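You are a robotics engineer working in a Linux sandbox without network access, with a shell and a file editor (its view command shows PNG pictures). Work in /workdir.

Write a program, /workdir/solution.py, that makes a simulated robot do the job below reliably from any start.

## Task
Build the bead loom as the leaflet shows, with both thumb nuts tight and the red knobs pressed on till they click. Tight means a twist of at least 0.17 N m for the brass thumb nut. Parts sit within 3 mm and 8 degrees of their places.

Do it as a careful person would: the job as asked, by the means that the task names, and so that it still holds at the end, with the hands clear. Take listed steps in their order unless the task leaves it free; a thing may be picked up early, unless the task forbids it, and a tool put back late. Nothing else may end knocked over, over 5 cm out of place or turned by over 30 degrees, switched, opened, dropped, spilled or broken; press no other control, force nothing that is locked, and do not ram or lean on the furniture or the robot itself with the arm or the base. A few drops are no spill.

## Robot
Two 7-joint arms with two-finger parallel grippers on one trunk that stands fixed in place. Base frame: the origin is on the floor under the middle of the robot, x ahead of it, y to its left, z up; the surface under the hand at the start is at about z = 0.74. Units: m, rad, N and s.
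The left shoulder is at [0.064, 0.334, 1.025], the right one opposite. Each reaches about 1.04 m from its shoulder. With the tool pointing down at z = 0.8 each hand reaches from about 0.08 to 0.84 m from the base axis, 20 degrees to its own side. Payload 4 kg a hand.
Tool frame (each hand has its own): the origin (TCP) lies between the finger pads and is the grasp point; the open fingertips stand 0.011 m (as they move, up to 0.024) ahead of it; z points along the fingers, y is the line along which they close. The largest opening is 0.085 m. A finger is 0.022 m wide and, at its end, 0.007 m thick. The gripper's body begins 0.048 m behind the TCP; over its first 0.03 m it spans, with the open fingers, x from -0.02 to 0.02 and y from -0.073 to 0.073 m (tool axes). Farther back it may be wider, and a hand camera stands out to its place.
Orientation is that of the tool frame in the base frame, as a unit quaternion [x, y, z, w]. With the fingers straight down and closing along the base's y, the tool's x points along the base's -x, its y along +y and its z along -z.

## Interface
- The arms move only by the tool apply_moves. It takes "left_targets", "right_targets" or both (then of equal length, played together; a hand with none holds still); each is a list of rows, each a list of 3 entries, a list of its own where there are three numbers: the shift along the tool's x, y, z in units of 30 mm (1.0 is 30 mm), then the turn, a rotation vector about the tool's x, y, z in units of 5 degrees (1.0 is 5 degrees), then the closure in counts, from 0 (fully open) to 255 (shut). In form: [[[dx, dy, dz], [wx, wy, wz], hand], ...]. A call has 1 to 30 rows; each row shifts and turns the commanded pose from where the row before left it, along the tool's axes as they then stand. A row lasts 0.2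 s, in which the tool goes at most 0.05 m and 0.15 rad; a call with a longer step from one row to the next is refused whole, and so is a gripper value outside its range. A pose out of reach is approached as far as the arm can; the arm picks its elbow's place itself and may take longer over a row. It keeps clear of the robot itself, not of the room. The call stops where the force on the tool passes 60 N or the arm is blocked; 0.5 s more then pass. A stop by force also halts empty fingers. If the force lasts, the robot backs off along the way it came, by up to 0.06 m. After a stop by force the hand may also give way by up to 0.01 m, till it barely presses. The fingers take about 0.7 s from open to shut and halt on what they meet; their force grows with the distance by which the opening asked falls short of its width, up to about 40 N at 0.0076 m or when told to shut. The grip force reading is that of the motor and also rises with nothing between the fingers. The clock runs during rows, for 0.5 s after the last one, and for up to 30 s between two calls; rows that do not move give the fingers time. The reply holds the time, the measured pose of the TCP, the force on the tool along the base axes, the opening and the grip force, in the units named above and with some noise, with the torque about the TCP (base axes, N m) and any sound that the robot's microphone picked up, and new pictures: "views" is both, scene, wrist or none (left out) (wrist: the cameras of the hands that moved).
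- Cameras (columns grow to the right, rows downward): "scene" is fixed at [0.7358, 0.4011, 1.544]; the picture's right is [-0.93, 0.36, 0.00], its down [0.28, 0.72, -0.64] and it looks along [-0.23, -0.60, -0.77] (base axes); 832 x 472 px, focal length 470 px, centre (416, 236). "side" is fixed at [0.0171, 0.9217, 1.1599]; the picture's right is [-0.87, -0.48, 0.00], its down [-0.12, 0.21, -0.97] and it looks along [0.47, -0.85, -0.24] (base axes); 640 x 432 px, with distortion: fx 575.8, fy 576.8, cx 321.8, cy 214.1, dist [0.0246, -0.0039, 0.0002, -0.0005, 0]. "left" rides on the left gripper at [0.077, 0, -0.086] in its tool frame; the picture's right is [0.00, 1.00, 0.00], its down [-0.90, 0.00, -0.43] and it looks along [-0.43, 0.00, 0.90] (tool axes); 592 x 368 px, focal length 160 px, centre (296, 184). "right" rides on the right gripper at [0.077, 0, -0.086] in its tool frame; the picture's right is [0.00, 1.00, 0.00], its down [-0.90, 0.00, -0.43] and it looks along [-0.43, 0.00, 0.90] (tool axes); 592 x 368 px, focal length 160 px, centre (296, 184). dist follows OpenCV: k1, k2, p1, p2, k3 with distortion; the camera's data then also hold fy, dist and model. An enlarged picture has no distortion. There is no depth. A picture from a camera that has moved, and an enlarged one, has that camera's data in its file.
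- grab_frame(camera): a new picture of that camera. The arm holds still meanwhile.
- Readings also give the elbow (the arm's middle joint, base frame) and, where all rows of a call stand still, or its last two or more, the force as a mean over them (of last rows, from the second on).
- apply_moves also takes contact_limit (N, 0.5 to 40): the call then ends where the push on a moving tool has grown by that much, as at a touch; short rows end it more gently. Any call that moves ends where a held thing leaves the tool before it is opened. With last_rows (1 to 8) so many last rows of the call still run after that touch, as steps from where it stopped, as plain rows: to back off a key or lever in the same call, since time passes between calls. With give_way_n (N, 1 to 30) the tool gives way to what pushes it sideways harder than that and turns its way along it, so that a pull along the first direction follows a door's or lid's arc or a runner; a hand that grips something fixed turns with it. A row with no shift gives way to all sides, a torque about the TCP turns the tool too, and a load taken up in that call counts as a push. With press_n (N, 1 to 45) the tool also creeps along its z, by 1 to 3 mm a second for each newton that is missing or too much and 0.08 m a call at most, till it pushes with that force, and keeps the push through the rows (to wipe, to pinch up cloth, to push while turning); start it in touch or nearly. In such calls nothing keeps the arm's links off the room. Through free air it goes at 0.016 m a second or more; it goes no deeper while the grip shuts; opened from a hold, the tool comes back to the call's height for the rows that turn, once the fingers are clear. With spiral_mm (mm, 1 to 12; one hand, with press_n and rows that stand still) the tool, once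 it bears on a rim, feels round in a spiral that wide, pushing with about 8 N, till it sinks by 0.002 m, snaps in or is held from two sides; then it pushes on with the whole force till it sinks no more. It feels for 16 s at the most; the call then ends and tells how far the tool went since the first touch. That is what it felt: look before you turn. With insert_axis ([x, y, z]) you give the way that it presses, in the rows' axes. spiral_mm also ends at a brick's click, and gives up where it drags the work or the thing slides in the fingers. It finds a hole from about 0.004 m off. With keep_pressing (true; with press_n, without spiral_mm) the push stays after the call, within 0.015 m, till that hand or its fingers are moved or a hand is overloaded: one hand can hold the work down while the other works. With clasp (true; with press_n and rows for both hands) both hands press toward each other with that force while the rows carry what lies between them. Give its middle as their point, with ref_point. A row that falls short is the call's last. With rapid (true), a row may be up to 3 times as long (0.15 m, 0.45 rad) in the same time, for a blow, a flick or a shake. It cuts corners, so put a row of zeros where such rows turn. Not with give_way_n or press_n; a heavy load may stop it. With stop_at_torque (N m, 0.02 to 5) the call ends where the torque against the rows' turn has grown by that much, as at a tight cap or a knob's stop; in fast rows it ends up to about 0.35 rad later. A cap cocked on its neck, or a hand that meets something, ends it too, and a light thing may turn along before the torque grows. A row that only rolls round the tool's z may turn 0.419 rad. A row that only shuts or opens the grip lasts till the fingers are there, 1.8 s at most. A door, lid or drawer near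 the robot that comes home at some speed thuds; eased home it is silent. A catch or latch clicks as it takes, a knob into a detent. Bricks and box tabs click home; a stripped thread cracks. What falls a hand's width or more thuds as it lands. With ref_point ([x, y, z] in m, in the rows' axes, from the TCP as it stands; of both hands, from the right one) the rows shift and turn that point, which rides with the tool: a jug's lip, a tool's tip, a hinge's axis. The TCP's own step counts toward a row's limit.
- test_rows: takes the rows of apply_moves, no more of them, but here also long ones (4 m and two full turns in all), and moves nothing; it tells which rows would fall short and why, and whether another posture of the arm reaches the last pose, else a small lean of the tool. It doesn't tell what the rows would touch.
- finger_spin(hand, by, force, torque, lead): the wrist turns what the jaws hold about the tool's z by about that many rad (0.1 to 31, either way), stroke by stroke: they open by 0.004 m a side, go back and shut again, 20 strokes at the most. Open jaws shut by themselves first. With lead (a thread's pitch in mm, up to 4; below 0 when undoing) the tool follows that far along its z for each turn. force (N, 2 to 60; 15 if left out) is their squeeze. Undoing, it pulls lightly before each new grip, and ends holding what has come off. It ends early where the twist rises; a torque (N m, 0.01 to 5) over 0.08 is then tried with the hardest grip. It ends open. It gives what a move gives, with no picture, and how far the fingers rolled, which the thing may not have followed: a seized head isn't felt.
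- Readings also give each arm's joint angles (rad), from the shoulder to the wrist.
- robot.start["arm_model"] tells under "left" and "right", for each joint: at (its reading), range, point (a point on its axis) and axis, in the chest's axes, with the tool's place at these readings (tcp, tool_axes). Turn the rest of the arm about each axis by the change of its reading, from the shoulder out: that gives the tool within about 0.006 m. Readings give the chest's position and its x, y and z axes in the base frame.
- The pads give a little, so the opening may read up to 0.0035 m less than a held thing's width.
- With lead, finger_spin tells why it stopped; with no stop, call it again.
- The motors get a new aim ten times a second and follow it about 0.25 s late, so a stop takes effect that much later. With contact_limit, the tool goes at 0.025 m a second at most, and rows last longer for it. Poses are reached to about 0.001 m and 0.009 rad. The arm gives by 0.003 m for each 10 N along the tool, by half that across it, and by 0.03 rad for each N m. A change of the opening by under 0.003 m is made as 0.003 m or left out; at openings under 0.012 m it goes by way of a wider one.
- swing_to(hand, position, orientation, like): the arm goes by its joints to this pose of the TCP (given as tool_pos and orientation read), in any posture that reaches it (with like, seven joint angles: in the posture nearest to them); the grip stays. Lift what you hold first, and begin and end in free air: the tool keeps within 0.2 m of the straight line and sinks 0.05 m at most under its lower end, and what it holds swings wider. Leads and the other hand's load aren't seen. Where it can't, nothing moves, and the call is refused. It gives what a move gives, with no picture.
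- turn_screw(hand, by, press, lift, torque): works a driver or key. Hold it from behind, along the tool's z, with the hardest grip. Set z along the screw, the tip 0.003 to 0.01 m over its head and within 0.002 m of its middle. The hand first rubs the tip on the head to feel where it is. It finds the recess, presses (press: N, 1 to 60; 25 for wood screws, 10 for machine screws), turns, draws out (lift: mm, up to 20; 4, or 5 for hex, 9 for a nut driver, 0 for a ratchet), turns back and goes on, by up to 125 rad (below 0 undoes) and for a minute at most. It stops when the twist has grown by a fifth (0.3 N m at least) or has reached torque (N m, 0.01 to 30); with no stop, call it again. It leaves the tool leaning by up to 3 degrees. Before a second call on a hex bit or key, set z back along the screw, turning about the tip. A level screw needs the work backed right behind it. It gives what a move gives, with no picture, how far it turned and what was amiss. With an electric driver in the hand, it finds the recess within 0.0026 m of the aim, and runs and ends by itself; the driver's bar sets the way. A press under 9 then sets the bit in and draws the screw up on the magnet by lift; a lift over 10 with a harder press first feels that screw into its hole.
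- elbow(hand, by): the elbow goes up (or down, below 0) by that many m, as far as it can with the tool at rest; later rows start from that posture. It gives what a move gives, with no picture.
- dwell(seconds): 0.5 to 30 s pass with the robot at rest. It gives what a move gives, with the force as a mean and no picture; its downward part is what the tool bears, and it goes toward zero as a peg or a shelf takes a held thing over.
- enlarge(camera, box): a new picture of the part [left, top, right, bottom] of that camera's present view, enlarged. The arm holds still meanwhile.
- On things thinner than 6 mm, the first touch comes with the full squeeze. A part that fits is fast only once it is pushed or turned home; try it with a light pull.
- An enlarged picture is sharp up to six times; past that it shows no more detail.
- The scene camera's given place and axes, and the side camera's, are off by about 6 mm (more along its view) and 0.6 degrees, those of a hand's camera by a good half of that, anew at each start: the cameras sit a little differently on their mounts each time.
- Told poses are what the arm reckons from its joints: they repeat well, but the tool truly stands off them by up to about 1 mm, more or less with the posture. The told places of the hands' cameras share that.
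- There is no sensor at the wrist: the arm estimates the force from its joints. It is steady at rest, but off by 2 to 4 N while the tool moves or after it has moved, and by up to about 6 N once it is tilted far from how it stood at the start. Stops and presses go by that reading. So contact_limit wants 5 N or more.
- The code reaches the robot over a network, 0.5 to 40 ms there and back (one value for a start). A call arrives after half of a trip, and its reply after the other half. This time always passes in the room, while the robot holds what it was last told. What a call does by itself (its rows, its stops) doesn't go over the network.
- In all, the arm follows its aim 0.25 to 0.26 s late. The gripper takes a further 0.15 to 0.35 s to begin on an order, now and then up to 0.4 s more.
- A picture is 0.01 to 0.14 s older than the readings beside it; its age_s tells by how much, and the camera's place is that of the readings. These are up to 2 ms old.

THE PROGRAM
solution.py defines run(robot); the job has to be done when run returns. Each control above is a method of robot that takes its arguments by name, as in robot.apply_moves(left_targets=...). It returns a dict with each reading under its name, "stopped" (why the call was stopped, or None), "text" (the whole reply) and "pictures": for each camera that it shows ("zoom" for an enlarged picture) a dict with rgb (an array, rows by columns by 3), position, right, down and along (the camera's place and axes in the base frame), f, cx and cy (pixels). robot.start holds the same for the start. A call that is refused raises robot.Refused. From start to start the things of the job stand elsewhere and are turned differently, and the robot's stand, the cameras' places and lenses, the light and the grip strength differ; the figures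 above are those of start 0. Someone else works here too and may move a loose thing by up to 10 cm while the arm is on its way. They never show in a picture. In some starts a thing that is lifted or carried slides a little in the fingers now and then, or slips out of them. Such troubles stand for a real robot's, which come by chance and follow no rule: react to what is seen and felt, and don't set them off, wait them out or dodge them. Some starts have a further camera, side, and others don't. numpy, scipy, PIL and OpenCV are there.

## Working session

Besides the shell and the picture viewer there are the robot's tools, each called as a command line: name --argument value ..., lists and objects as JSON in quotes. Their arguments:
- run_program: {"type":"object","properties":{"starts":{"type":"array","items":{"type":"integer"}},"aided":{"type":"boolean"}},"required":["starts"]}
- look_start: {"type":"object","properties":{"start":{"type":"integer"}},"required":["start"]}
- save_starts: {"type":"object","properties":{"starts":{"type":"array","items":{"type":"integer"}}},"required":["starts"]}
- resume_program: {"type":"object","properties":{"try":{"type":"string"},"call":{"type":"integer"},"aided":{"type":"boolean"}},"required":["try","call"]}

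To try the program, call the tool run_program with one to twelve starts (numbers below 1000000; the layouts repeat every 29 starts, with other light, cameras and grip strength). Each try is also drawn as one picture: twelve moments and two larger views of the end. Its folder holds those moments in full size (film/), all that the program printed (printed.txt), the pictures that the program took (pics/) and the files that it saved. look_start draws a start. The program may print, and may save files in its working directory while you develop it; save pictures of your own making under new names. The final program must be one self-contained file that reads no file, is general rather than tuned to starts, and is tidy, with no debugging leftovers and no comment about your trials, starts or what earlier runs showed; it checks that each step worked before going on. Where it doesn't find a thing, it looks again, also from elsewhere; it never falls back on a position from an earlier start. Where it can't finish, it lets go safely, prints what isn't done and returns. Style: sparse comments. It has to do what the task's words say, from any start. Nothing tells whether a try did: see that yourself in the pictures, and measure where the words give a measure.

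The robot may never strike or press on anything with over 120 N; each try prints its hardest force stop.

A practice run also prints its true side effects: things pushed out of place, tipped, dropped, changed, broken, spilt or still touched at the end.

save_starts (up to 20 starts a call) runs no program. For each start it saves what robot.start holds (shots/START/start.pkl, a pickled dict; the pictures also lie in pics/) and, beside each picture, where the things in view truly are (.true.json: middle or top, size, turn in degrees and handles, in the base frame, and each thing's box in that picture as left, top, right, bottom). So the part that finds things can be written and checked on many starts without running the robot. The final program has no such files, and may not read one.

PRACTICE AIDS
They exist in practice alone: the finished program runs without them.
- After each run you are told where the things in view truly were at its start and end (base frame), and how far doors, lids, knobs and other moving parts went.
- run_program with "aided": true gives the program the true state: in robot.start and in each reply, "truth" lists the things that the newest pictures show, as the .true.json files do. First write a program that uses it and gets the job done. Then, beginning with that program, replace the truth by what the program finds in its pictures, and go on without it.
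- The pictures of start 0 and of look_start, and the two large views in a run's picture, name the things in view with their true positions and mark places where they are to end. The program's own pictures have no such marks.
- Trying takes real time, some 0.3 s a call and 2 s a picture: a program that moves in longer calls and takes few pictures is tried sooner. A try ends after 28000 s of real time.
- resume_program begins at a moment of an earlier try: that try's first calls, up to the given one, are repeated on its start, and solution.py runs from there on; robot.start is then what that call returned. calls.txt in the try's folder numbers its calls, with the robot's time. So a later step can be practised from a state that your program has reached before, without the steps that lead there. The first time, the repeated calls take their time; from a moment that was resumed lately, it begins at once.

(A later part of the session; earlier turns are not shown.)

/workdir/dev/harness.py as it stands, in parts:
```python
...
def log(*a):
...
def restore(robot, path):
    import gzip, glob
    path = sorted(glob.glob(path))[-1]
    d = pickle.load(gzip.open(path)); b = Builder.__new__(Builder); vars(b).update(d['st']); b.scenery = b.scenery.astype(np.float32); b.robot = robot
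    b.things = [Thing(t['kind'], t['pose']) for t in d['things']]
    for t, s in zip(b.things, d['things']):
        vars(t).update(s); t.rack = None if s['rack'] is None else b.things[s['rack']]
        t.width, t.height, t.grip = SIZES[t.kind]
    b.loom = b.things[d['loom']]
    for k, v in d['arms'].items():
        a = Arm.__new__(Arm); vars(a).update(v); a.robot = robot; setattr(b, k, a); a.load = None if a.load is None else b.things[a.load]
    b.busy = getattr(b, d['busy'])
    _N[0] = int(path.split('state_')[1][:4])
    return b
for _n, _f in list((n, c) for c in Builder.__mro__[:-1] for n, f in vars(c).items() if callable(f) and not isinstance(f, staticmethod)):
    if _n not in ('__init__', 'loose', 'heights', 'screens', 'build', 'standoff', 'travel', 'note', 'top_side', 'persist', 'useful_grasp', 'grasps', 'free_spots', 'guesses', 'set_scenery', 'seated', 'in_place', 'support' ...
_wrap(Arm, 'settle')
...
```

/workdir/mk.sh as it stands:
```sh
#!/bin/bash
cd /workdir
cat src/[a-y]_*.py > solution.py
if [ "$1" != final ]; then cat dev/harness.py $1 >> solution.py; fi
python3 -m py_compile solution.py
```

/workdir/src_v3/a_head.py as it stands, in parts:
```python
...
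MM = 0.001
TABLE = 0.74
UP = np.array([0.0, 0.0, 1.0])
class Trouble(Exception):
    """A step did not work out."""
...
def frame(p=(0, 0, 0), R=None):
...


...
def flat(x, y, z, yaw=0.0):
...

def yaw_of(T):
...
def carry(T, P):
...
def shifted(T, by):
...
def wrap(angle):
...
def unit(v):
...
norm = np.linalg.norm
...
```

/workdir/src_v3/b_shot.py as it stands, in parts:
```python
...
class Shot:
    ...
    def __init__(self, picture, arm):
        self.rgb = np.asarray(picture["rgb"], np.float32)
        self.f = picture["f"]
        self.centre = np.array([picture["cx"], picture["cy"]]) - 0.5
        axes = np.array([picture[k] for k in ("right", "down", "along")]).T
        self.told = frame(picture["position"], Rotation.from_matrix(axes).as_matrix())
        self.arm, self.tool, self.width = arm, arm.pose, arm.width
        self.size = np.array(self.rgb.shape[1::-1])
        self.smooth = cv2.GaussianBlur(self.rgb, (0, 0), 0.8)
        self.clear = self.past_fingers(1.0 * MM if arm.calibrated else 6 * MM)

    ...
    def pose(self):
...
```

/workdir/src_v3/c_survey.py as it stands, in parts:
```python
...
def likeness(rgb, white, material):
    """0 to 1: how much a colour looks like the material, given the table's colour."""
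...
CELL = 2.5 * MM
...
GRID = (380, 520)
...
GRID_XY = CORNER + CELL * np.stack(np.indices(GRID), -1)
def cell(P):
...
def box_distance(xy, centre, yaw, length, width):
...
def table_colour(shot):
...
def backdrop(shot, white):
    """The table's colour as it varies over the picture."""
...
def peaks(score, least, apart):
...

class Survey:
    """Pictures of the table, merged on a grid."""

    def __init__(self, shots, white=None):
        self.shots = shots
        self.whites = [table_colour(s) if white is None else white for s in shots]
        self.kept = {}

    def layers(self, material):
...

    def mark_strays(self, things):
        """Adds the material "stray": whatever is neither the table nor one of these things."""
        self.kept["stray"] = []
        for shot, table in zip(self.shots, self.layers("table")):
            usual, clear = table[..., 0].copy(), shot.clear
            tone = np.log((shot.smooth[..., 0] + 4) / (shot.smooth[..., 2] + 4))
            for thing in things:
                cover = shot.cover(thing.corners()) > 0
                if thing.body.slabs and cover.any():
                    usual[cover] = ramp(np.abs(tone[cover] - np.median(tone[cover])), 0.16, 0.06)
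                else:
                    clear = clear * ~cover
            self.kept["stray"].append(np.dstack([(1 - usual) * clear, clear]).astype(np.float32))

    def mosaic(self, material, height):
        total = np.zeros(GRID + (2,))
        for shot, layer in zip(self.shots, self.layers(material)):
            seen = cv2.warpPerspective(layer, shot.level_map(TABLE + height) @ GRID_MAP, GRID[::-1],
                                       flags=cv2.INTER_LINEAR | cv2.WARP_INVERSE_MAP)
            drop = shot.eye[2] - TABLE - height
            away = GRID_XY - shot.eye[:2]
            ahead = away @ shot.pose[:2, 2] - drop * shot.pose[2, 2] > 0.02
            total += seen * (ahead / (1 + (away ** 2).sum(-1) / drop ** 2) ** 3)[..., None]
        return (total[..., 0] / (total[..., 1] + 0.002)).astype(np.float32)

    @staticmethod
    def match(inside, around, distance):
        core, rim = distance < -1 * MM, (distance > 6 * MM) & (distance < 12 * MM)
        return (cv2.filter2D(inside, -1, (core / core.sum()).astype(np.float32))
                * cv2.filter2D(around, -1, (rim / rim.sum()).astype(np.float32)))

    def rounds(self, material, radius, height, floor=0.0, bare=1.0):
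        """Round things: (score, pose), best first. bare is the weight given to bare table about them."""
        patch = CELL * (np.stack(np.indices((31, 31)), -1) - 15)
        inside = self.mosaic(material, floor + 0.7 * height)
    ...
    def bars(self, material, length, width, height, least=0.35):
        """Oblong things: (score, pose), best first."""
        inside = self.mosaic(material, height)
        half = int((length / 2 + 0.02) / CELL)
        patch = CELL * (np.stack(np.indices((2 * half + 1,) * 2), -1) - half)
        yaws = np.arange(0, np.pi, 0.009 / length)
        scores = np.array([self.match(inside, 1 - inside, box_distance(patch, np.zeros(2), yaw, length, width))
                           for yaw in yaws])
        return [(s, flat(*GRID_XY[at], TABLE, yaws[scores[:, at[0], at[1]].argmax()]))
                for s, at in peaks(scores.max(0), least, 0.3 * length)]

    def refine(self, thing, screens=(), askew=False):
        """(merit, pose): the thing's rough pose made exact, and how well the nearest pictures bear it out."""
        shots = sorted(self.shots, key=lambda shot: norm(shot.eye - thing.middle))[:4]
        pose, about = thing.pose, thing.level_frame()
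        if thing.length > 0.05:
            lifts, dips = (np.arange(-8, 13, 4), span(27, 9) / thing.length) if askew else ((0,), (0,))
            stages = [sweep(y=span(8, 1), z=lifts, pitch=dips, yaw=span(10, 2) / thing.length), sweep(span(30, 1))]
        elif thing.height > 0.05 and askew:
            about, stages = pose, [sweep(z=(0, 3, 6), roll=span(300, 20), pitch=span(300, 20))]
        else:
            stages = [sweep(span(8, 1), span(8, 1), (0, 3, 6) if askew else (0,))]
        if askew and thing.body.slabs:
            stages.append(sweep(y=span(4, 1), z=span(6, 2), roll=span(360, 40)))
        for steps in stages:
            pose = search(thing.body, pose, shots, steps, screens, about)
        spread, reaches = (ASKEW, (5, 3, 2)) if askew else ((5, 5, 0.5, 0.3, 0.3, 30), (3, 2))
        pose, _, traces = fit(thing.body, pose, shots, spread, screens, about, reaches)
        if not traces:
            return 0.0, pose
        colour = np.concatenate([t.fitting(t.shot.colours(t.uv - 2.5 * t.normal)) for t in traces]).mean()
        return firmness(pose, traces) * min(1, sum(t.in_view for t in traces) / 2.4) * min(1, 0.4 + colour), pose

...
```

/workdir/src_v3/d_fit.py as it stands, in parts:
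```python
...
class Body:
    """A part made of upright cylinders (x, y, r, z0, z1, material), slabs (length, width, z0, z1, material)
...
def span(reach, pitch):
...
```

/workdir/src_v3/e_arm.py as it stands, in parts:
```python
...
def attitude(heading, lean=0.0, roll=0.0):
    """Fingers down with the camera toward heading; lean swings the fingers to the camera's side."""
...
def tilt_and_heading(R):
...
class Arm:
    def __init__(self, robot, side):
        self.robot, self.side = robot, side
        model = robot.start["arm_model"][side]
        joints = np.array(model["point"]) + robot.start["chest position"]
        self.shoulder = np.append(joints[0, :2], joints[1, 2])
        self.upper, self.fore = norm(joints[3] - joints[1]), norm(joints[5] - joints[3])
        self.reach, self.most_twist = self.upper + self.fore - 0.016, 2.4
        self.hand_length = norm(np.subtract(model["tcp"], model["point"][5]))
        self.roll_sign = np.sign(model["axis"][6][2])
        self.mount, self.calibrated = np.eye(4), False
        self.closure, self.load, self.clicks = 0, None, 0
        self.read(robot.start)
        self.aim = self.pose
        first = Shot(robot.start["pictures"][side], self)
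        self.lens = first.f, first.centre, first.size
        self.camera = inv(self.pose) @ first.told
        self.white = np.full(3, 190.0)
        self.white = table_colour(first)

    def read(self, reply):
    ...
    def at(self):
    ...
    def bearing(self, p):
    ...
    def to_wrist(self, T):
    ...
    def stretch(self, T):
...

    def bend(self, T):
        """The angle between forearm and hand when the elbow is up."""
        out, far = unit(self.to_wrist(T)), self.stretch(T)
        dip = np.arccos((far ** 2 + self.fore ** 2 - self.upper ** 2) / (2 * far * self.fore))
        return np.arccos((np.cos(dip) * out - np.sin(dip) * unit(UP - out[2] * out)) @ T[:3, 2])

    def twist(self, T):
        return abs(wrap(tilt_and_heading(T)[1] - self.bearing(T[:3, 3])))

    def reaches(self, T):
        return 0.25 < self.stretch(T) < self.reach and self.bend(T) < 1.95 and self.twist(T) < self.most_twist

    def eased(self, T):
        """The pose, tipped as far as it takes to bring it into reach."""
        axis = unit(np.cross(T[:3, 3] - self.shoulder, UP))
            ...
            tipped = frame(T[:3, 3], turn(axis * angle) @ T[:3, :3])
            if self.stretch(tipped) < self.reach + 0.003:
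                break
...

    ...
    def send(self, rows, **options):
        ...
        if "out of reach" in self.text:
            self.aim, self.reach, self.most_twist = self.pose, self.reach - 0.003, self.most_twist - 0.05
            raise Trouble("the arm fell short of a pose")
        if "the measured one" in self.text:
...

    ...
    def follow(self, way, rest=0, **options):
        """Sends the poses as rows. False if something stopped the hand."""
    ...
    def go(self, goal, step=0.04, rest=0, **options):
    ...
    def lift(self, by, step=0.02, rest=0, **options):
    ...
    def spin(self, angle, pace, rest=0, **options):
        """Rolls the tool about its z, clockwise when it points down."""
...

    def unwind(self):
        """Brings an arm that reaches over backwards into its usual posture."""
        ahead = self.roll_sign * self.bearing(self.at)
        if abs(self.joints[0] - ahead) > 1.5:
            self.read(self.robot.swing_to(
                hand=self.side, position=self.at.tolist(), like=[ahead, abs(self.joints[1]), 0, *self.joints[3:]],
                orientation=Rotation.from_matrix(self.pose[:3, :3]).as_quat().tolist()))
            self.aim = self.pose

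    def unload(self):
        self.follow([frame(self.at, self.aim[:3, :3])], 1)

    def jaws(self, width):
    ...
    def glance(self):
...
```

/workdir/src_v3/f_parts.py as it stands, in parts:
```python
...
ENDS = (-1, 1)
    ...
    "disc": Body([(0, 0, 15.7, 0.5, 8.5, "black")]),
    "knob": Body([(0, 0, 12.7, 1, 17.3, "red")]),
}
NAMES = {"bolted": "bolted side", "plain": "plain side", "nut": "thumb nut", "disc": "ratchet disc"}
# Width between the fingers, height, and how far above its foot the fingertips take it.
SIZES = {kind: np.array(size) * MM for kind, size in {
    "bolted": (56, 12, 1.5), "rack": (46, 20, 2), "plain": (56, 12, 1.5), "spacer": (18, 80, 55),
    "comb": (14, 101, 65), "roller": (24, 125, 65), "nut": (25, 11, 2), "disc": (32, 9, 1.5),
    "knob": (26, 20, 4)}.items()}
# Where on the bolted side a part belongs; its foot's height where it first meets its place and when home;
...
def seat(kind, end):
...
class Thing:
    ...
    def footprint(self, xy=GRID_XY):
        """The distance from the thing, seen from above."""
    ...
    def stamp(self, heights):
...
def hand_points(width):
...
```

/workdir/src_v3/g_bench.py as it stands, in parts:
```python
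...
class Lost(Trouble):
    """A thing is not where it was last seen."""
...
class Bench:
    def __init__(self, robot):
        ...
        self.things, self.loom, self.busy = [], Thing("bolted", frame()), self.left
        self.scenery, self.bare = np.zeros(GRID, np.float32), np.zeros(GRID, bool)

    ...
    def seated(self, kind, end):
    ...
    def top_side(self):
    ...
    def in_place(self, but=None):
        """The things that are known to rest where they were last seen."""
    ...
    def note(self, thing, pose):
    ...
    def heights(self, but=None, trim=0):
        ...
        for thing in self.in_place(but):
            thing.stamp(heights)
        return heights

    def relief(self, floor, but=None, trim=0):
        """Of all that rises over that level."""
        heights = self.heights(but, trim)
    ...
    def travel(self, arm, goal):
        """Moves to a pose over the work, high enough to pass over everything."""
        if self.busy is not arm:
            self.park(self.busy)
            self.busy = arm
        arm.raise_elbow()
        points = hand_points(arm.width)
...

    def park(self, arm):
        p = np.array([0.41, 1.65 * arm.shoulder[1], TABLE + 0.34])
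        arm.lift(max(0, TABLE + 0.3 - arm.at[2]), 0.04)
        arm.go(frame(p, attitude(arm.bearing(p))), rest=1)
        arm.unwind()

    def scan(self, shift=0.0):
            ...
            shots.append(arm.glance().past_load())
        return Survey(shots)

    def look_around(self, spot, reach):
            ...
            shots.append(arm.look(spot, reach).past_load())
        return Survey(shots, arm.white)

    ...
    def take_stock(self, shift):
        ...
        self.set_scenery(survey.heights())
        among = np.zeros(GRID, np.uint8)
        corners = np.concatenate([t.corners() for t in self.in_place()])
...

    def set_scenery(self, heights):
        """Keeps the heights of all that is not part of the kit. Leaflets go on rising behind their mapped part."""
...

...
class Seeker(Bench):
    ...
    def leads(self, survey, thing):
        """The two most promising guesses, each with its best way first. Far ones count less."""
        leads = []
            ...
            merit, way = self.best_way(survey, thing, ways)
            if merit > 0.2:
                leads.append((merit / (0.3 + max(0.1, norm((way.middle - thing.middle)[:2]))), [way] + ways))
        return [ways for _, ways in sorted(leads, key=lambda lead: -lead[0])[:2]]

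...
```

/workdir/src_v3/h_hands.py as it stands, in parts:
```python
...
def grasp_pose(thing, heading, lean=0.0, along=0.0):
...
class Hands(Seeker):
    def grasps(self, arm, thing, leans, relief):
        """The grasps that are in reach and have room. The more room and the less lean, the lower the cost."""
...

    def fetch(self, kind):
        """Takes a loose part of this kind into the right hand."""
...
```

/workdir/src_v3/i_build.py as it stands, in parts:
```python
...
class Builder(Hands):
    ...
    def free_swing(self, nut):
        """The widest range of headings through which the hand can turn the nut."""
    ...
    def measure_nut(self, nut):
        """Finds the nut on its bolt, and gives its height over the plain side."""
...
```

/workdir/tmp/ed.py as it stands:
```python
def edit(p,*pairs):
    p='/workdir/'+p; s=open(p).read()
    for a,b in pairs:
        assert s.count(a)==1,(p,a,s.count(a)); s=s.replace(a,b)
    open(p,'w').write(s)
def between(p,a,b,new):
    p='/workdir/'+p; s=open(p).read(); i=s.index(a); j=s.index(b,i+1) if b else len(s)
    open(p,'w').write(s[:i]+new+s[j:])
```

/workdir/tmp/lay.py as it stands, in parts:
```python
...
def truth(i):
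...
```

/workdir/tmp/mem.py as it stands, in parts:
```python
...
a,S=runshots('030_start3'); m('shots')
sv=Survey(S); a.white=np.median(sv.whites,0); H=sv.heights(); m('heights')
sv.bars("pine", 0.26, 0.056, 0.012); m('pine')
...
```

```bash
cd /workdir
cat > tmp/e1.py <<'E'
exec(open('/workdir/tmp/ed.py').read())
# memory
edit('src/b_shot.py',('self.rgb = np.asarray(picture["rgb"], np.float32)','self.rgb = np.asarray(picture["rgb"], np.uint8)'),
 ('cv2.GaussianBlur(self.rgb, (0, 0), 0.8)','cv2.GaussianBlur(self.rgb.astype(np.float32), (0, 0), 0.8)'))
between('src/c_survey.py','class Survey:','    def mark_strays','''def layer(share, counts):
    return (255 * np.dstack([share * counts, counts])).astype(np.uint8)


class Survey:
    """Pictures of the table, merged on a grid. What lies in the cluttered cells counts less."""

    def __init__(self, shots, clutter, white=None):
        self.shots, self.interest = shots, 1 - np.float32(0.6) * clutter
        self.whites = [table_colour(s) if white is None else white for s in shots]
        self.kept = {}

    def layers(self, material):
        """For each picture: how much each pixel looks like the material, and whether it counts."""
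        if material not in self.kept:
            self.kept[material] = [layer(likeness(s.smooth, backdrop(s, white), material), s.clear)
                                   for s, white in zip(self.shots, self.whites)]
        return self.kept[material]

''')
edit('src/c_survey.py',('table[..., 0].copy(), shot.clear','table[..., 0] / 255, shot.clear'),
 ('np.dstack([(1 - usual) * clear, clear]).astype(np.float32))','layer(1 - usual, clear))'),
 ('''for shot, layer in zip(self.shots, self.layers(material)):
            seen = cv2.warpPerspective(layer,''','''for shot, shares in zip(self.shots, self.layers(material)):
            seen = cv2.warpPerspective(shares,'''),
 ('total[..., 1] + 0.002','total[..., 1] + 0.5'),
 ('''    @staticmethod
    def match(inside, around, distance):''','''    def match(self, inside, around, distance):'''),
 ('return (cv2.filter2D(inside','return (self.interest * cv2.filter2D(inside'))
between('src/c_survey.py','        yaws = np.arange(0, np.pi, 0.009','    def refine','''        best, yaws = np.zeros(GRID), np.zeros(GRID)
        for yaw in np.arange(0, np.pi, 0.009 / length):
            score = self.match(inside, 1 - inside, box_distance(patch, np.zeros(2), yaw, length, width))
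            yaws[score > best], best = yaw, np.maximum(best, score)
        return [(s, flat(*GRID_XY[at], TABLE, yaws[at])) for s, at in peaks(best, least, 0.3 * length)]

''')
edit('src/g_bench.py',('self.scenery, self.bare = np.zeros(GRID, np.float32), np.zeros(GRID, bool)',
  'self.scenery, self.clutter, self.bare = np.zeros(GRID, np.float32), np.zeros(GRID, bool), np.zeros(GRID, bool)\n        self.loom_held = False'),
 ('return Survey(shots)','return Survey(shots, self.clutter)'),('Survey(shots, arm.white)','Survey(shots, self.clutter, arm.white)'),
 ('''        if self.busy is not arm:
            self.park(self.busy)
            self.busy = arm
''','''        if self.busy is not arm and not self.loom_held:
            self.park(self.busy)
        self.busy = arm
'''),
 ('''            thing.stamp(heights)
''','''            thing.stamp(heights)
        if self.loom_held:
            hand = carry(self.left.pose, hand_points(self.left.width))
            np.maximum.at(heights, cell(hand), hand[:, 2] - TABLE)
'''),
 ('''        arm.go(frame(p, attitude(arm.bearing(p))), rest=1)
        arm.unwind()
''','''        if arm.cramped:
            arm.unwind()
        arm.go(frame(p, attitude(arm.bearing(p))), rest=1)
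        if abs(arm.joints[0] - arm.roll_sign * arm.bearing(p)) > 1.5:
            arm.unwind()
'''),('TABLE + 0.3 - arm.at[2]','TABLE + 0.33 - arm.at[2]'),
 ('''The two most promising''','''The most promising'''),('if merit > 0.2:','if merit > 0.14:'),('-lead[0])[:2]]','-lead[0])[:3]]'))
between('src/g_bench.py','        among = np.zeros','    def set_scenery','''        self.set_clutter(survey)

    def set_clutter(self, survey):
        """Marks what is neither the kit nor bare table, and the bare table round the kit."""
        survey.mark_strays(self.in_place())
        clutter = survey.mosaic("stray", 0.01) > 0.3
        for thing in self.in_place():
            clutter[thing.footprint() < 0.015] = False
        self.clutter = ndimage.binary_dilation(ndimage.binary_opening(clutter), iterations=3)
        corners = np.concatenate([t.corners()[:, :2] for t in self.in_place()])
        among = ((GRID_XY > corners.min(0)) & (GRID_XY < corners.max(0))).all(-1)
        self.bare = among & (ndimage.distance_transform_edt(~self.clutter) * CELL > 0.04)

''')
between('src/e_arm.py','    def bend(self','    def twist','''    def wrist(self, T):
        """How far the last three joints stand from their middles when the elbow is up."""
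        out, far = unit(self.to_wrist(T)), self.stretch(T)
        up = unit(UP - out[2] * out)
        dip = np.arccos(np.clip((far ** 2 + self.fore ** 2 - self.upper ** 2) / (2 * far * self.fore), -1, 1))
        fore = np.cos(dip) * out - np.sin(dip) * up
        hinge = unit(np.cross(fore, T[:3, 2]))
        return np.arccos(np.clip([hinge @ np.cross(up, out), fore @ T[:3, 2], -hinge @ T[:3, 1]], -1, 1))

''')
edit('src/e_arm.py',('self.reach, self.most_twist = self.upper + self.fore - 0.016, 2.4','self.reach, self.limits, self.cramped = self.upper + self.fore - 0.016, np.array([2.2, 1.95, 2.4]), False'),
 ('''        return 0.25 < self.stretch(T) < self.reach and self.bend(T) < 1.95 and self.twist(T) < self.most_twist
''','''        return 0.25 < self.stretch(T) < self.reach and self.twist(T) < 2.4 and (self.wrist(T) < self.limits).all()
'''),
 ('if self.stretch(tipped) < self.reach + 0.003:','if self.stretch(tipped) < self.reach + 0.003 and self.wrist(tipped)[1] < self.limits[1] + 0.02:'),
 ('''            self.aim, self.reach, self.most_twist = self.pose, self.reach - 0.003, self.most_twist - 0.05
''','''            self.aim, self.cramped = self.pose, True
            self.reach, self.limits = self.reach - 0.003, self.limits - (0.1, 0.02, 0.05)
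'''))
between('src/e_arm.py','    def unwind','    def unload','''    def unwind(self):
        """Brings the arm into its usual posture: elbow up, fingers down, wrist not twisted."""
        ahead = self.bearing(self.at)
        goal = self.eased(frame(self.at, attitude(ahead)))
        self.cramped = False
        self.read(self.robot.swing_to(
            hand=self.side, position=self.at.tolist(), like=[self.roll_sign * ahead, 0.3, 0, 1.8, 0, 1, 0],
            orientation=Rotation.from_matrix(goal[:3, :3]).as_quat().tolist()))
        self.aim = self.pose

''')
edit('src/f_parts.py',('''    "knob": Body([(0, 0, 12.7, 1, 17.3, "red")]),
''','''    "knob": Body([(0, 0, 12.7, 1, 17.3, "red")]),
    "axle": Body([(0, 0, 4, 0, 20.5, "wood")]),
'''),('"knob": (26, 20, 4)}','"knob": (26, 20, 4), "axle": (8, 22, 4)}'))
edit('src/h_hands.py',('''    def fetch(self, kind):''','''    def holds(self, spot):
        """(cost, pose) of the left hand's grips on the rollers' axles that leave the right hand room at the spot."""
        arm, points = self.left, hand_points(0.008)
        leftward = np.cross(UP, attitude(self.right.bearing(spot))[:, 0])
        for end in ENDS:
            axle = Thing("axle", self.loom.pose @ seat("disc", end))
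            for grasp in self.grasps(arm, axle, span(1.05, 0.15), self.relief(TABLE, self.seated("roller", end))):
                T = grasp_pose(axle, *grasp[1:4])
                P = carry(T, points) - spot
                apart, aside = norm(P[P[:, 2] > 0.06, :2], axis=1).min(), (arm.shoulder + arm.to_wrist(T) - spot) @ leftward
                if apart > 0.085 and aside > 0.14 and arm.reaches(shifted(T, UP * 0.15)):
                    yield (arm.wrist(T) ** 2).sum() / 2 - 150 * min(apart, 0.13) - 30 * min(aside, 0.25), T

    def hold_loom(self, spot):
        arm = self.left
        _, T = min(self.holds(spot), key=lambda hold: hold[0], default=(0, None))
        if T is None:
            raise Trouble("the left hand cannot reach the loom")
        arm.closure = 150
        self.travel(arm, shifted(T, UP * 0.05))
        if not arm.go(T, 0.004, contact_limit=12):
            raise Lost(self.top_side())
        arm.jaws(0)
        if abs(arm.width - SIZES["axle"][0]) > 0.004:
            raise Lost(self.top_side())
        self.loom_held = True

    def release_loom(self):
        self.park(self.right)
        self.busy, self.loom_held = self.left, False
        self.left.jaws(0.03)
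        self.left.lift(0.05, 0.012)

    def fetch(self, kind):'''))
E
python3 tmp/e1.py; sed -i 's/Survey(S)/Survey(S,np.zeros(GRID,bool))/' tmp/mem.py tmp/stock.py; grep -l "Survey(" tmp/*.py; python3 tmp/mem.py
cat > tmp/t2.py <<'E'
exec(open('tmp/st.py').read())
from lay import truth
b=restore(None,'runs/030_start4/state_0420_step.pkl'); b.loom_held=False
for a in (b.left,b.right): a.limits=np.array([2.2,1.95,2.4])
b.things=[t for t in b.things if t is b.loom or t.seat is not None]
for i in range(29):
    t=[t for t in truth(i) if 'bolted' in t['name']][0]
    b.note(b.loom,flat(*t['centre'][:2],0,np.radians(t['yaw']))); o=[]
    for end in ENDS:
        spot=carry(b.loom.pose@seat('nut',end),UP*.005)
        H=list(b.holds(spot))
        if not H: o.append('NONE'); continue
        c,T=min(H,key=lambda h:h[0]); P=carry(T,hand_points(.008))-spot
        o.append('n%3d c%.1f d%3d ap%3d hd%4d lean%5.2f w%s s%.2f|'%(len(H),c,norm((T[:3,3]-spot)[:2])*1000,norm(P[P[:,2]>.06,:2],axis=1).min()*1000,np.degrees(tilt_and_heading(T)[1]),np.arcsin(T[2,0]),b.left.wrist(T).round(1),b.left.stretch(T)))
    print(i,t['centre'][:2],int(t['yaw']),*o,flush=True)
E
time python3 tmp/t2.py
```

```text
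tmp/around.py
tmp/e1.py
tmp/ident.py
tmp/ident2.py
tmp/mem.py
tmp/stock.py
tmp/sv.py
tmp/t1.py
start 88 MB peak; 88 now 0.5
shots 147 MB peak; 147 now 0.6
heights 269 MB peak; 230 now 15.9
pine 269 MB peak; 232 now 17.2
racks 269 MB peak; 232 now 18.5
nut 269 MB peak; 232 now 19.2
disc 269 MB peak; 232 now 19.8
knob 269 MB peak; 232 now 20.4
heights 295 MB peak; 224 now 35.8
0 [0.448, -0.181] -22 n 13 c-22.9 d 87 ap118 hd 165 lean-1.05 w[1.7 1.  0.4] s0.40| n127 c-24.9 d163 ap194 hd 165 lean-1.05 w[1.7 1.  0.4] s0.40|
1 [0.572, -0.172] -96 n 40 c-23.8 d 87 ap120 hd  80 lean-1.05 w[1.2 1.2 0.9] s0.58| n178 c-25.4 d156 ap163 hd  89 lean-0.75 w[1.  0.9 1.2] s0.55|
2 [0.471, 0.075] -171 n 70 c-25.3 d163 ap195 hd-175 lean-1.05 w[1.5 1.1 0. ] s0.29| n 17 c-23.3 d 87 ap118 hd 180 lean-1.05 w[1.7 1.1 0.1] s0.27|
3 [0.481, -0.276] 69 n148 c-25.3 d150 ap119 hd -50 lean 0.60 w[0.2 0.2 0.2] s0.52| n 36 c-23.8 d 87 ap120 hd  75 lean-1.05 w[1.3 1.1 0.9] s0.59|
4 [0.495, -0.281] 80 n163 c-25.3 d156 ap164 hd  85 lean-0.75 w[1.  0.8 1.3] s0.56| n 34 c-23.7 d 87 ap120 hd  85 lean-1.05 w[1.5 1.  0.8] s0.53|
5 [0.415, -0.287] -73 n 16 c-22.9 d 86 ap115 hd  80 lean-1.05 w[1.7 0.9 0.5] s0.44| n247 c-25.5 d154 ap143 hd  65 lean-0.75 w[1.  0.9 1.1] s0.52|
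6 [0.565, -0.298] -91 n 31 c-23.7 d 87 ap120 hd  85 lean-1.05 w[1.4 1.  0.9] s0.58| n138 c-25.2 d160 ap179 hd  89 lean-0.90 w[1.3 0.8 1.1] s0.57|
7 [0.462, -0.214] -51 n  7 c-20.8 d 83 ap101 hd  80 lean-1.05 w[1.6 1.  0.4] s0.42| n214 c-25.6 d153 ap133 hd  75 lean-0.75 w[1.2 0.8 1. ] s0.47|
8 [0.504, -0.288] -106 n 35 c-23.7 d 87 ap120 hd  70 lean-1.05 w[1.2 1.2 1. ] s0.62| n145 c-25.4 d150 ap119 hd -50 lean 0.60 w[0.1 0.2 0.2] s0.52|
9 [0.504, -0.264] 174 n 50 c-23.8 d150 ap118 hd -59 lean 0.60 w[0.  0.2 0. ] s0.50| n 17 c-21.1 d148 ap112 hd  80 lean-1.05 w[1.2 1.1 1.3] s0.68|
10 [0.438, -0.179] 163 n 99 c-25.0 d163 ap196 hd 165 lean-1.05 w[1.6 1.  0.4] s0.40| n 13 c-23.2 d 87 ap120 hd 165 lean-1.05 w[1.6 1.  0.4] s0.40|
11 [0.412, -0.168] -144 n 28 c-23.0 d156 ap147 hd 160 lean-1.05 w[1.6 1.  0.6] s0.46| n 75 c-25.3 d154 ap137 hd  89 lean-0.90 w[1.4 0.8 0.8] s0.47|
12 [0.563, -0.227] -87 n 35 c-23.8 d 87 ap120 hd  85 lean-1.05 w[1.4 1.  0.8] s0.54| n179 c-25.4 d156 ap164 hd  89 lean-0.75 w[1.1 0.8 1.2] s0.55|
13 [0.434, -0.179] -33 n 10 c-22.7 d 86 ap114 hd 165 lean-1.05 w[1.7 1.  0.3] s0.38| n160 c-25.3 d159 ap170 hd 165 lean-0.90 w[1.6 0.8 0.5] s0.39|
14 [0.622, -0.226] -81 n 30 c-23.7 d 87 ap120 hd  89 lean-1.05 w[1.4 1.  0.9] s0.56| n146 c-25.3 d160 ap178 hd  89 lean-0.90 w[1.2 0.9 1.1] s0.58|
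15 [0.472, -0.209] 6 n 53 c-24.7 d153 ap132 hd  80 lean-1.05 w[1.3 1.1 1.1] s0.62| n 45 c-23.6 d150 ap117 hd -59 lean 0.60 w[0.1 0.1 0.2] s0.46|
16 [0.467, -0.136] -107 n 32 c-23.7 d 87 ap120 hd  75 lean-1.05 w[1.2 1.2 0.7] s0.51| n173 c-25.6 d156 ap162 hd  80 lean-0.75 w[1.  0.9 1. ] s0.50|
17 [0.515, -0.164] -174 n 39 c-23.7 d149 ap116 hd -55 lean 0.60 w[0.1 0.1 0.1] s0.44| n 36 c-22.7 d151 ap126 hd  80 lean-1.05 w[1.2 1.2 1.1] s0.64|
18 [0.496, -0.16] 127 n226 c-25.6 d153 ap130 hd  75 lean-0.75 w[1.1 0.9 0.9] s0.48| n 10 c-20.8 d 84 ap101 hd  89 lean-1.05 w[1.7 1.  0.4] s0.39|
19 [0.485, -0.163] -12 n 22 c-22.2 d 87 ap120 hd 170 lean-1.05 w[1.6 1.  0.5] s0.43| n102 c-24.0 d163 ap195 hd 170 lean-1.05 w[1.6 1.  0.5] s0.43|
20 [0.469, -0.129] 129 n215 c-25.6 d153 ap132 hd  80 lean-0.75 w[1.2 0.8 0.8] s0.42| n 10 c-20.7 d 84 ap103 hd 175 lean-1.05 w[1.7 1.  0.2] s0.35|
21 [0.446, -0.177] 149 n139 c-25.0 d153 ap132 hd  80 lean-1.05 w[1.7 1.  0.3] s0.38| n 10 c-23.3 d 87 ap119 hd 165 lean-1.05 w[1.7 1.  0.3] s0.37|
22 [0.476, -0.138] -76 n 22 c-23.6 d 87 ap119 hd  89 lean-1.05 w[1.6 1.  0.4] s0.39| n253 c-25.7 d152 ap134 hd  65 lean-0.60 w[0.7 1.  1.1] s0.51|
23 [0.448, -0.215] -74 n 20 c-23.3 d 87 ap118 hd  85 lean-1.05 w[1.7 1.  0.4] s0.41| n257 c-25.6 d155 ap147 hd  70 lean-0.75 w[1.  0.9 1. ] s0.49|
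24 [0.39, -0.428] 100 n115 c-25.2 d158 ap160 hd  70 lean-0.90 w[1.2 0.8 1.1] s0.58| n 15 c-21.7 d 85 ap107 hd  70 lean-1.05 w[1.5 0.9 0.9] s0.56|
25 [0.482, -0.257] -16 n 19 c-21.0 d 87 ap120 hd 165 lean-1.05 w[1.6 1.  0.6] s0.49| n 95 c-24.2 d151 ap115 hd -64 lean 0.60 w[0.4 0.2 0.5] s0.48|
26 [0.628, -0.175] -88 n 35 c-23.8 d 87 ap120 hd  89 lean-1.05 w[1.3 1.1 0.9] s0.57| n152 c-25.3 d156 ap162 hd 100 lean-0.75 w[1.1 0.8 1.3] s0.56|
27 [0.431, -0.107] -11 n 17 c-23.7 d 87 ap120 hd 170 lean-1.05 w[1.5 1.  0.3] s0.37| n113 c-25.4 d160 ap179 hd 170 lean-0.90 w[1.5 0.9 0.5] s0.38|
28 [0.59, -0.138] 106 n226 c-25.5 d156 ap159 hd  89 lean-0.75 w[1.  0.9 1.1] s0.53| n 26 c-23.5 d 87 ap119 hd 100 lean-1.05 w[1.6 1.  0.6] s0.46|
real	1m15.034s
user	1m8.575s
sys	0m6.643s
```

```bash
cd /workdir && cat > tmp/e1.py <<'E'
exec(open('/workdir/tmp/ed.py').read())
edit('src/h_hands.py',('yield (arm.wrist(T) ** 2).sum() / 2 - 150 * min(apart, 0.13) - 30 * min(aside, 0.25), T',
 'strain = (arm.wrist(T) - (0, 0.9, 0)) ** 2 @ (0.7, 4, 0.5)\n                    yield strain - 150 * min(apart, 0.12) - 30 * min(aside, 0.25), T'))
edit('dev/harness.py',("    b.busy = getattr(b, d['busy'])\n","""    b.busy = getattr(b, d['busy'])
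    if not hasattr(b, 'clutter'):
        b.clutter, b.loom_held = np.zeros(GRID, bool), False
        for a in (b.left, b.right): a.limits, a.cramped = np.array([2.2, 1.95, 2.4]), False
"""),("'any_grasps', ","'any_grasps', 'holds', 'set_clutter', "))
E
python3 tmp/e1.py; cat > dev/t.py <<'E'
def main(robot):
    b = restore(robot, '/workdir/runs/030_start4/state_0420_step.pkl')
    arm, nut = b.right, b.seated('nut', -1)
    b.hold_loom(nut.middle); log('EXP left', b.left.joints, b.left.width, b.left.force)
    last, first = b.free_swing(nut)
    b.travel(arm, shifted(grasp_pose(nut, first), UP * 0.025))
    b.measure_nut(nut)
    for c in ('scene', 'right'): robot.grab_frame(camera=c)
    grip = grasp_pose(nut, first)
    arm.go(shifted(grip, UP * MM), 0.006, rest=1)
    y0, z0 = yaw_of(arm.pose), arm.at[2]
    def rd(tag, n=2):
        T = [arm.torque[2]]
        for _ in range(n - 1):
            arm.follow([], 1); T.append(arm.torque[2])
        arm.glance()
        tr = [t['yaw'] for t in robot.truth if ('nut' in t['name'] and t['centre'][2] > .8) or 'plain' in t['name']]
        log('EXP', tag, 'aim %.1f yaw %.1f z %.1f Fz %.1f w %.1f' % (np.degrees(wrap(y0 - yaw_of(arm.aim))), np.degrees(wrap(y0 - yaw_of(arm.pose))), (arm.at[2] - z0) * 1000, arm.force[2], arm.width * 1000), np.array(T), tr)
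    rd('open')
    for k in range(10):
        arm.jaws(0); rd('shut', 1)
        for i in range(3):
            arm.spin(0.052, 0.06); rd('spin', 1)
        arm.jaws(0.032); rd('open')
    b.release_loom(); b.park(b.left)
E
./mk.sh dev/t.py
```

```text
(no output)
```

resume_program --try "030_start4" --call 420 --aided true

```text
start 4: the program ran to its end; ended at 732 s after 131 calls; force stops 0; side effects: none; picture: runs/033_start4/film.png
truly, at the start (base frame, m): bolted loom side middle [0.495, -0.281, 0.801], turned 80.0 degrees; plain loom side middle [0.731, -0.224, 0.746], turned -88.0 degrees; oak spacer tube middle [0.683, -0.006, 0.8], turned -98.0 degrees; spring comb middle [0.626, 0.001, 0.8], turned -98.0 degrees; warp roller middle [0.568, 0.009, 0.812], turned -98.0 degrees; black ratchet disc middle [0.6, 0.097, 0.744], turned 51.0 degrees; oak spacer tube middle [0.67, -0.46, 0.8], turned -87.0 degrees; spring comb middle [0.612, -0.463, 0.8], turned -87.0 degrees; warp roller middle [0.554, -0.466, 0.812], turned -87.0 degrees; black ratchet disc middle [0.91, -0.476, 0.744], turned -115.0 degrees; brass thumb nut middle [0.746, -0.018, 0.745], turned 148.0 degrees; red roller knob middle [0.878, 0.107, 0.75], turned 119.0 degrees; brass thumb nut middle [0.611, -0.285, 0.745], turned -164.0 degrees; red roller knob middle [0.766, -0.397, 0.75], turned 174.0 degrees; oak parts rack middle [0.612, -0.463, 0.758], turned -87.0 degrees; gold barrel bead middle [0.604, -0.586, 0.749], turned -110.0 degrees
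truly, at the end (base frame, m): bolted loom side middle [0.495, -0.285, 0.801], turned 79.0 degrees; plain loom side middle [0.495, -0.285, 0.838], turned 79.0 degrees; oak spacer tube middle [0.514, -0.25, 0.792], turned -101.0 degrees; spring comb middle [0.496, -0.21, 0.792], turned -150.0 degrees; warp roller middle [0.521, -0.179, 0.804], turned -99.0 degrees; black ratchet disc middle [0.6, 0.097, 0.744], turned 51.0 degrees; oak spacer tube middle [0.499, -0.325, 0.792], turned -89.0 degrees; spring comb middle [0.467, -0.356, 0.792], turned -53.0 degrees; warp roller middle [0.48, -0.394, 0.804], turned -132.0 degrees; black ratchet disc middle [0.91, -0.476, 0.744], turned -115.0 degrees; brass thumb nut middle [0.746, -0.018, 0.745], turned 148.0 degrees; red roller knob middle [0.878, 0.107, 0.75], turned 119.0 degrees; brass thumb nut middle [0.5, -0.325, 0.849], turned 168.0 degrees; red roller knob middle [0.766, -0.397, 0.75], turned 174.0 degrees; white pot lid middle [0.447, 0.395, 0.745], turned -90.0 degrees; gold barrel bead middle [0.604, -0.586, 0.749], turned -110.0 degrees
real 141 s; []
```

```bash
cd /workdir && cat runs/033_start4/log.txt | cut -c1-200; python3 tmp/tile.py tmp/a.png 2 830 $(ls runs/033_start4/pics/*scene.png | tail -1) $(ls runs/033_start4/pics/*right.png | sed -n 2p)
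```

```text
[420] hold_loom ..
[420]  park right
[425] EXP left [0.464, 0.934, -0.113, 1.237, -0.815, 0.934, -1.34] 0.008 [-0.1  0.3  1.5]
[425] free_swing nut[ 500. -326.  850.]
[425]  -> (-2.34,2.36)
[427] measure_nut nut[ 500. -326.  850.]
[427]  measure_loom -0.038
[429]   fit plain #0 share 0.76 n 309 [ 495.1 -285.8  832.1] yaw 78.9 ax [ 0. -0.] d [-0.01  0.   -0.15] [ 0. -0. -1.]
[430]  fit nut #1 share 0.96 n 85 [ 500.1 -325.4  844. ] yaw -1.1 ax [ 0. -0.] d [-0.01  0.04 -0.09] [0. 0. 0.]
[430]  -> -0.0001869
[435] EXP open aim -0.4 yaw 0.0 z 0.2 Fz 0.1 w 35.2 [-0.15 -0.12] [79.0, 179.0]
[437] EXP shut aim -0.4 yaw -0.6 z 0.3 Fz 0.3 w 24.4 [-0.05] [79.0, 179.0]
[439] EXP spin aim 2.5 yaw 1.9 z 0.3 Fz 0.2 w 24.0 [0.2] [78.0, 178.0]
[441] EXP spin aim 5.5 yaw 5.1 z 0.3 Fz 1.2 w 24.0 [0.33] [78.0, 176.0]
[443] EXP spin aim 8.5 yaw 8.1 z 0.3 Fz 1.0 w 24.4 [0.47] [78.0, 174.0]
[446] EXP open aim 8.5 yaw 8.6 z 0.3 Fz 0.7 w 32.4 [0.04 0.05] [78.0, 174.0]
[448] EXP shut aim 8.5 yaw 8.6 z 0.3 Fz 0.9 w 24.4 [0.06] [78.0, 174.0]
[450] EXP spin aim 11.5 yaw 10.9 z 0.5 Fz 1.1 w 24.4 [0.28] [78.0, 172.0]
[452] EXP spin aim 14.5 yaw 13.9 z 0.5 Fz 3.0 w 24.4 [0.26] [78.0, 169.0]
[454] EXP spin aim 17.4 yaw 16.8 z 0.2 Fz 2.0 w 24.4 [0.26] [78.0, 168.0]
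[457] EXP open aim 17.4 yaw 17.5 z 0.5 Fz 0.3 w 31.6 [-0.08 -0.11] [78.0, 168.0]
[459] EXP shut aim 17.4 yaw 17.5 z 0.5 Fz 0.5 w 24.8 [-0.09] [78.0, 169.0]
[461] EXP spin aim 20.4 yaw 20.1 z 0.4 Fz -0.1 w 24.8 [0.24] [78.0, 168.0]
[463] EXP spin aim 23.4 yaw 23.1 z 0.4 Fz 0.0 w 24.8 [0.33] [78.0, 168.0]
[465] EXP spin aim 26.4 yaw 26.1 z 0.2 Fz 0.3 w 24.8 [0.29] [78.0, 168.0]
[468] EXP open aim 26.4 yaw 26.6 z 0.4 Fz 1.1 w 32.0 [0.01 0.02] [78.0, 168.0]
[470] EXP shut aim 26.4 yaw 26.5 z 0.5 Fz 1.5 w 24.8 [0.02] [79.0, 169.0]
[472] EXP spin aim 29.3 yaw 29.0 z 0.4 Fz 0.7 w 24.8 [0.1] [78.0, 168.0]
[474] EXP spin aim 32.3 yaw 32.2 z 0.4 Fz -0.3 w 24.8 [0.15] [78.0, 168.0]
[476] EXP spin aim 35.3 yaw 35.2 z 0.3 Fz 0.0 w 24.8 [0.05] [78.0, 168.0]
[479] EXP open aim 35.3 yaw 35.2 z 0.6 Fz 0.3 w 31.6 [-0.18 -0.19] [79.0, 169.0]
[481] EXP shut aim 35.3 yaw 35.2 z 0.6 Fz 0.3 w 24.8 [-0.16] [79.0, 169.0]
[483] EXP spin aim 38.3 yaw 38.0 z 0.6 Fz 0.2 w 24.4 [-0.07] [79.0, 169.0]
[485] EXP spin aim 41.3 yaw 41.1 z 0.5 Fz 0.2 w 24.0 [0.02] [78.0, 168.0]
[487] EXP spin aim 44.2 yaw 43.6 z 0.5 Fz 0.6 w 24.4 [0.07] [78.0, 168.0]
[490] EXP open aim 44.2 yaw 44.3 z 0.5 Fz -0.7 w 32.4 [-0.24 -0.25] [79.0, 169.0]
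[492] EXP shut aim 44.2 yaw 44.3 z 0.6 Fz -0.5 w 24.4 [-0.29] [79.0, 169.0]
[494] EXP spin aim 47.2 yaw 46.6 z 0.3 Fz -0.1 w 24.4 [0.2] [78.0, 168.0]
[496] EXP spin aim 50.2 yaw 49.8 z 0.4 Fz 0.9 w 24.8 [0.06] [78.0, 168.0]
[498] EXP spin aim 53.2 yaw 52.7 z 0.5 Fz 0.2 w 24.8 [0.15] [78.0, 168.0]
[501] EXP open aim 53.2 yaw 53.2 z 0.5 Fz -0.5 w 32.0 [-0.13 -0.14] [79.0, 168.0]
[503] EXP shut aim 53.2 yaw 53.3 z 0.5 Fz 0.0 w 24.8 [-0.2] [79.0, 168.0]
[505] EXP spin aim 56.2 yaw 55.9 z 0.5 Fz -0.5 w 24.8 [0.09] [78.0, 168.0]
[507] EXP spin aim 59.1 yaw 58.6 z 0.3 Fz -1.2 w 24.8 [0.05] [78.0, 168.0]
[509] EXP spin aim 62.1 yaw 61.7 z 0.3 Fz -1.4 w 24.8 [0.04] [79.0, 168.0]
[512] EXP open aim 62.1 yaw 62.2 z 0.4 Fz -1.5 w 31.6 [-0.17 -0.16] [79.0, 168.0]
[514] EXP shut aim 62.1 yaw 62.2 z 0.4 Fz -1.4 w 24.8 [-0.11] [79.0, 169.0]
[516] EXP spin aim 65.1 yaw 64.9 z 0.4 Fz -0.9 w 24.8 [0.05] [79.0, 168.0]
[518] EXP spin aim 68.1 yaw 67.8 z 0.4 Fz 0.0 w 24.4 [0.08] [79.0, 168.0]
[520] EXP spin aim 71.1 yaw 70.7 z 0.6 Fz -0.7 w 24.0 [0.27] [79.0, 168.0]
[523] EXP open aim 71.1 yaw 71.2 z 0.5 Fz -0.3 w 32.4 [0.12 0.13] [79.0, 168.0]
[525] EXP shut aim 71.1 yaw 71.2 z 0.5 Fz -0.1 w 24.0 [0.16] [79.0, 168.0]
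[527] EXP spin aim 74.0 yaw 73.5 z 0.5 Fz -0.6 w 24.4 [0.38] [78.0, 168.0]
[529] EXP spin aim 77.0 yaw 76.2 z 0.5 Fz -0.6 w 24.4 [0.47] [78.0, 168.0]
[531] EXP spin aim 80.0 yaw 79.7 z 0.4 Fz 2.0 w 24.8 [0.29] [78.0, 168.0]
[534] EXP open aim 80.0 yaw 80.2 z 0.5 Fz 0.4 w 31.6 [-0.09 -0.08] [79.0, 168.0]
[536] EXP shut aim 80.0 yaw 80.2 z 0.5 Fz 0.3 w 24.8 [-0.07] [79.0, 168.0]
[538] EXP spin aim 83.0 yaw 82.3 z 0.5 Fz 0.2 w 24.8 [0.25] [78.0, 167.0]
[540] EXP spin aim 86.0 yaw 85.4 z 0.4 Fz -0.1 w 24.8 [0.2] [78.0, 168.0]
[542] EXP spin aim 88.9 yaw 88.8 z 0.4 Fz -0.2 w 24.8 [0.1] [79.0, 168.0]
[545] EXP open aim 88.9 yaw 89.1 z 0.5 Fz -0.2 w 32.0 [-0.08 -0.09] [79.0, 168.0]
[545] release_loom
[545]  park right
[549] park left
```

View /workdir/tmp/a.png

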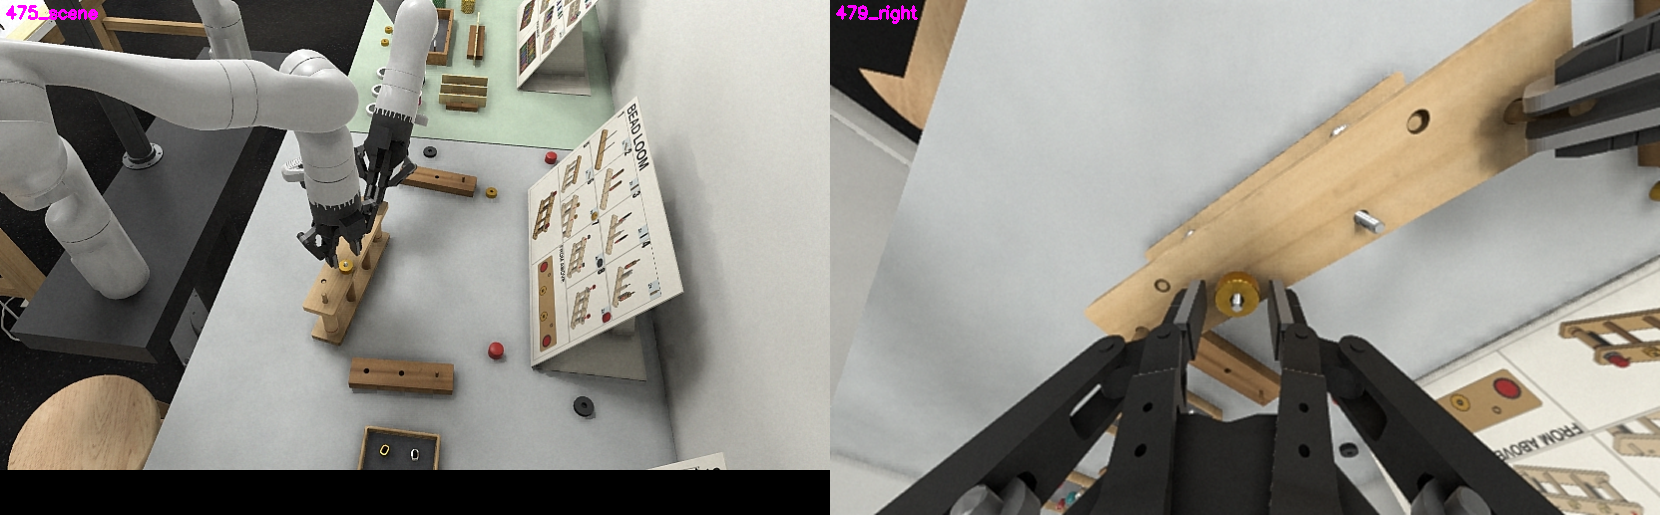

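```bash
cd /workdir && grep -c heard runs/03[123]_start4/log.txt
cat > dev/t.py <<'E'
def main(robot):
    b = restore(robot, '/workdir/runs/030_start4/state_0420_step.pkl')
    arm, nut = b.right, b.seated('nut', -1)
    b.hold_loom(nut.middle)
    b.travel(arm, shifted(grasp_pose(nut, 0), UP * 0.025))
    b.measure_nut(nut)
    arm.go(shifted(grasp_pose(nut, 0), UP * MM), 0.006, rest=1)
    y0 = yaw_of(arm.pose)
    def truth():
        arm.glance()
        return [t['yaw'] for t in robot.truth if ('nut' in t['name'] and t['centre'][2] > .8) or 'plain' in t['name']]
    for a in [-0.12] * 10 + [0.12] * 15:
        arm.jaws(0); w = arm.width
        arm.spin(a, 0.07); T = arm.torque[2]; L = b.left; p = arm.pose
        arm.jaws(0.032)
        log('EXP yaw %.1f w %.1f twist %.2f spring %.2f' % (np.degrees(wrap(y0 - yaw_of(arm.pose))), w * 1000, T - arm.torque[2], wrap(yaw_of(p) - yaw_of(arm.pose)) / 0.03), truth())
    arm.jaws(0); arm.spin(-0.8, 0.1); arm.jaws(0.032); log('EXP', truth())
    for k in range(2):
        r = robot.finger_spin(hand='right', by=2.0, force=40, torque=0.25, lead=1.0); arm.read(r); log('EXP', truth())
E
./mk.sh dev/t.py
```

```text
runs/031_start4/log.txt:0
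runs/032_start4/log.txt:0
runs/033_start4/log.txt:0
```

resume_program --try "030_start4" --call 420 --aided true

```text
start 4: the program ran to its end; ended at 780 s after 119 calls; force stops 0; side effects: loom roller0 is still touched; picture: runs/034_start4/film.png
truly, at the start (base frame, m): bolted loom side middle [0.495, -0.281, 0.801], turned 80.0 degrees; plain loom side middle [0.731, -0.224, 0.746], turned -88.0 degrees; oak spacer tube middle [0.683, -0.006, 0.8], turned -98.0 degrees; spring comb middle [0.626, 0.001, 0.8], turned -98.0 degrees; warp roller middle [0.568, 0.009, 0.812], turned -98.0 degrees; black ratchet disc middle [0.6, 0.097, 0.744], turned 51.0 degrees; oak spacer tube middle [0.67, -0.46, 0.8], turned -87.0 degrees; spring comb middle [0.612, -0.463, 0.8], turned -87.0 degrees; warp roller middle [0.554, -0.466, 0.812], turned -87.0 degrees; black ratchet disc middle [0.91, -0.476, 0.744], turned -115.0 degrees; brass thumb nut middle [0.746, -0.018, 0.745], turned 148.0 degrees; red roller knob middle [0.878, 0.107, 0.75], turned 119.0 degrees; brass thumb nut middle [0.611, -0.285, 0.745], turned -164.0 degrees; red roller knob middle [0.766, -0.397, 0.75], turned 174.0 degrees; oak parts rack middle [0.612, -0.463, 0.758], turned -87.0 degrees; gold barrel bead middle [0.604, -0.586, 0.749], turned -110.0 degrees
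truly, at the end (base frame, m): bolted loom side middle [0.492, -0.284, 0.801], turned 78.0 degrees; plain loom side middle [0.492, -0.284, 0.838], turned 77.0 degrees; oak spacer tube middle [0.512, -0.25, 0.792], turned -103.0 degrees; spring comb middle [0.494, -0.209, 0.792], turned -152.0 degrees; warp roller middle [0.521, -0.179, 0.804], turned -98.0 degrees; black ratchet disc middle [0.6, 0.097, 0.744], turned 51.0 degrees; oak spacer tube middle [0.495, -0.324, 0.792], turned -91.0 degrees; spring comb middle [0.462, -0.354, 0.792], turned -54.0 degrees; warp roller middle [0.473, -0.392, 0.804], turned -134.0 degrees; black ratchet disc middle [0.91, -0.476, 0.744], turned -115.0 degrees; brass thumb nut middle [0.746, -0.018, 0.745], turned 148.0 degrees; red roller knob middle [0.878, 0.107, 0.75], turned 119.0 degrees; brass thumb nut middle [0.495, -0.324, 0.849], turned 168.0 degrees; red roller knob middle [0.766, -0.397, 0.75], turned 174.0 degrees; oak parts rack middle [0.612, -0.463, 0.758], turned -87.0 degrees; oak parts rack middle [0.626, 0.001, 0.758], turned -98.0 degrees
real 220 s; []
```

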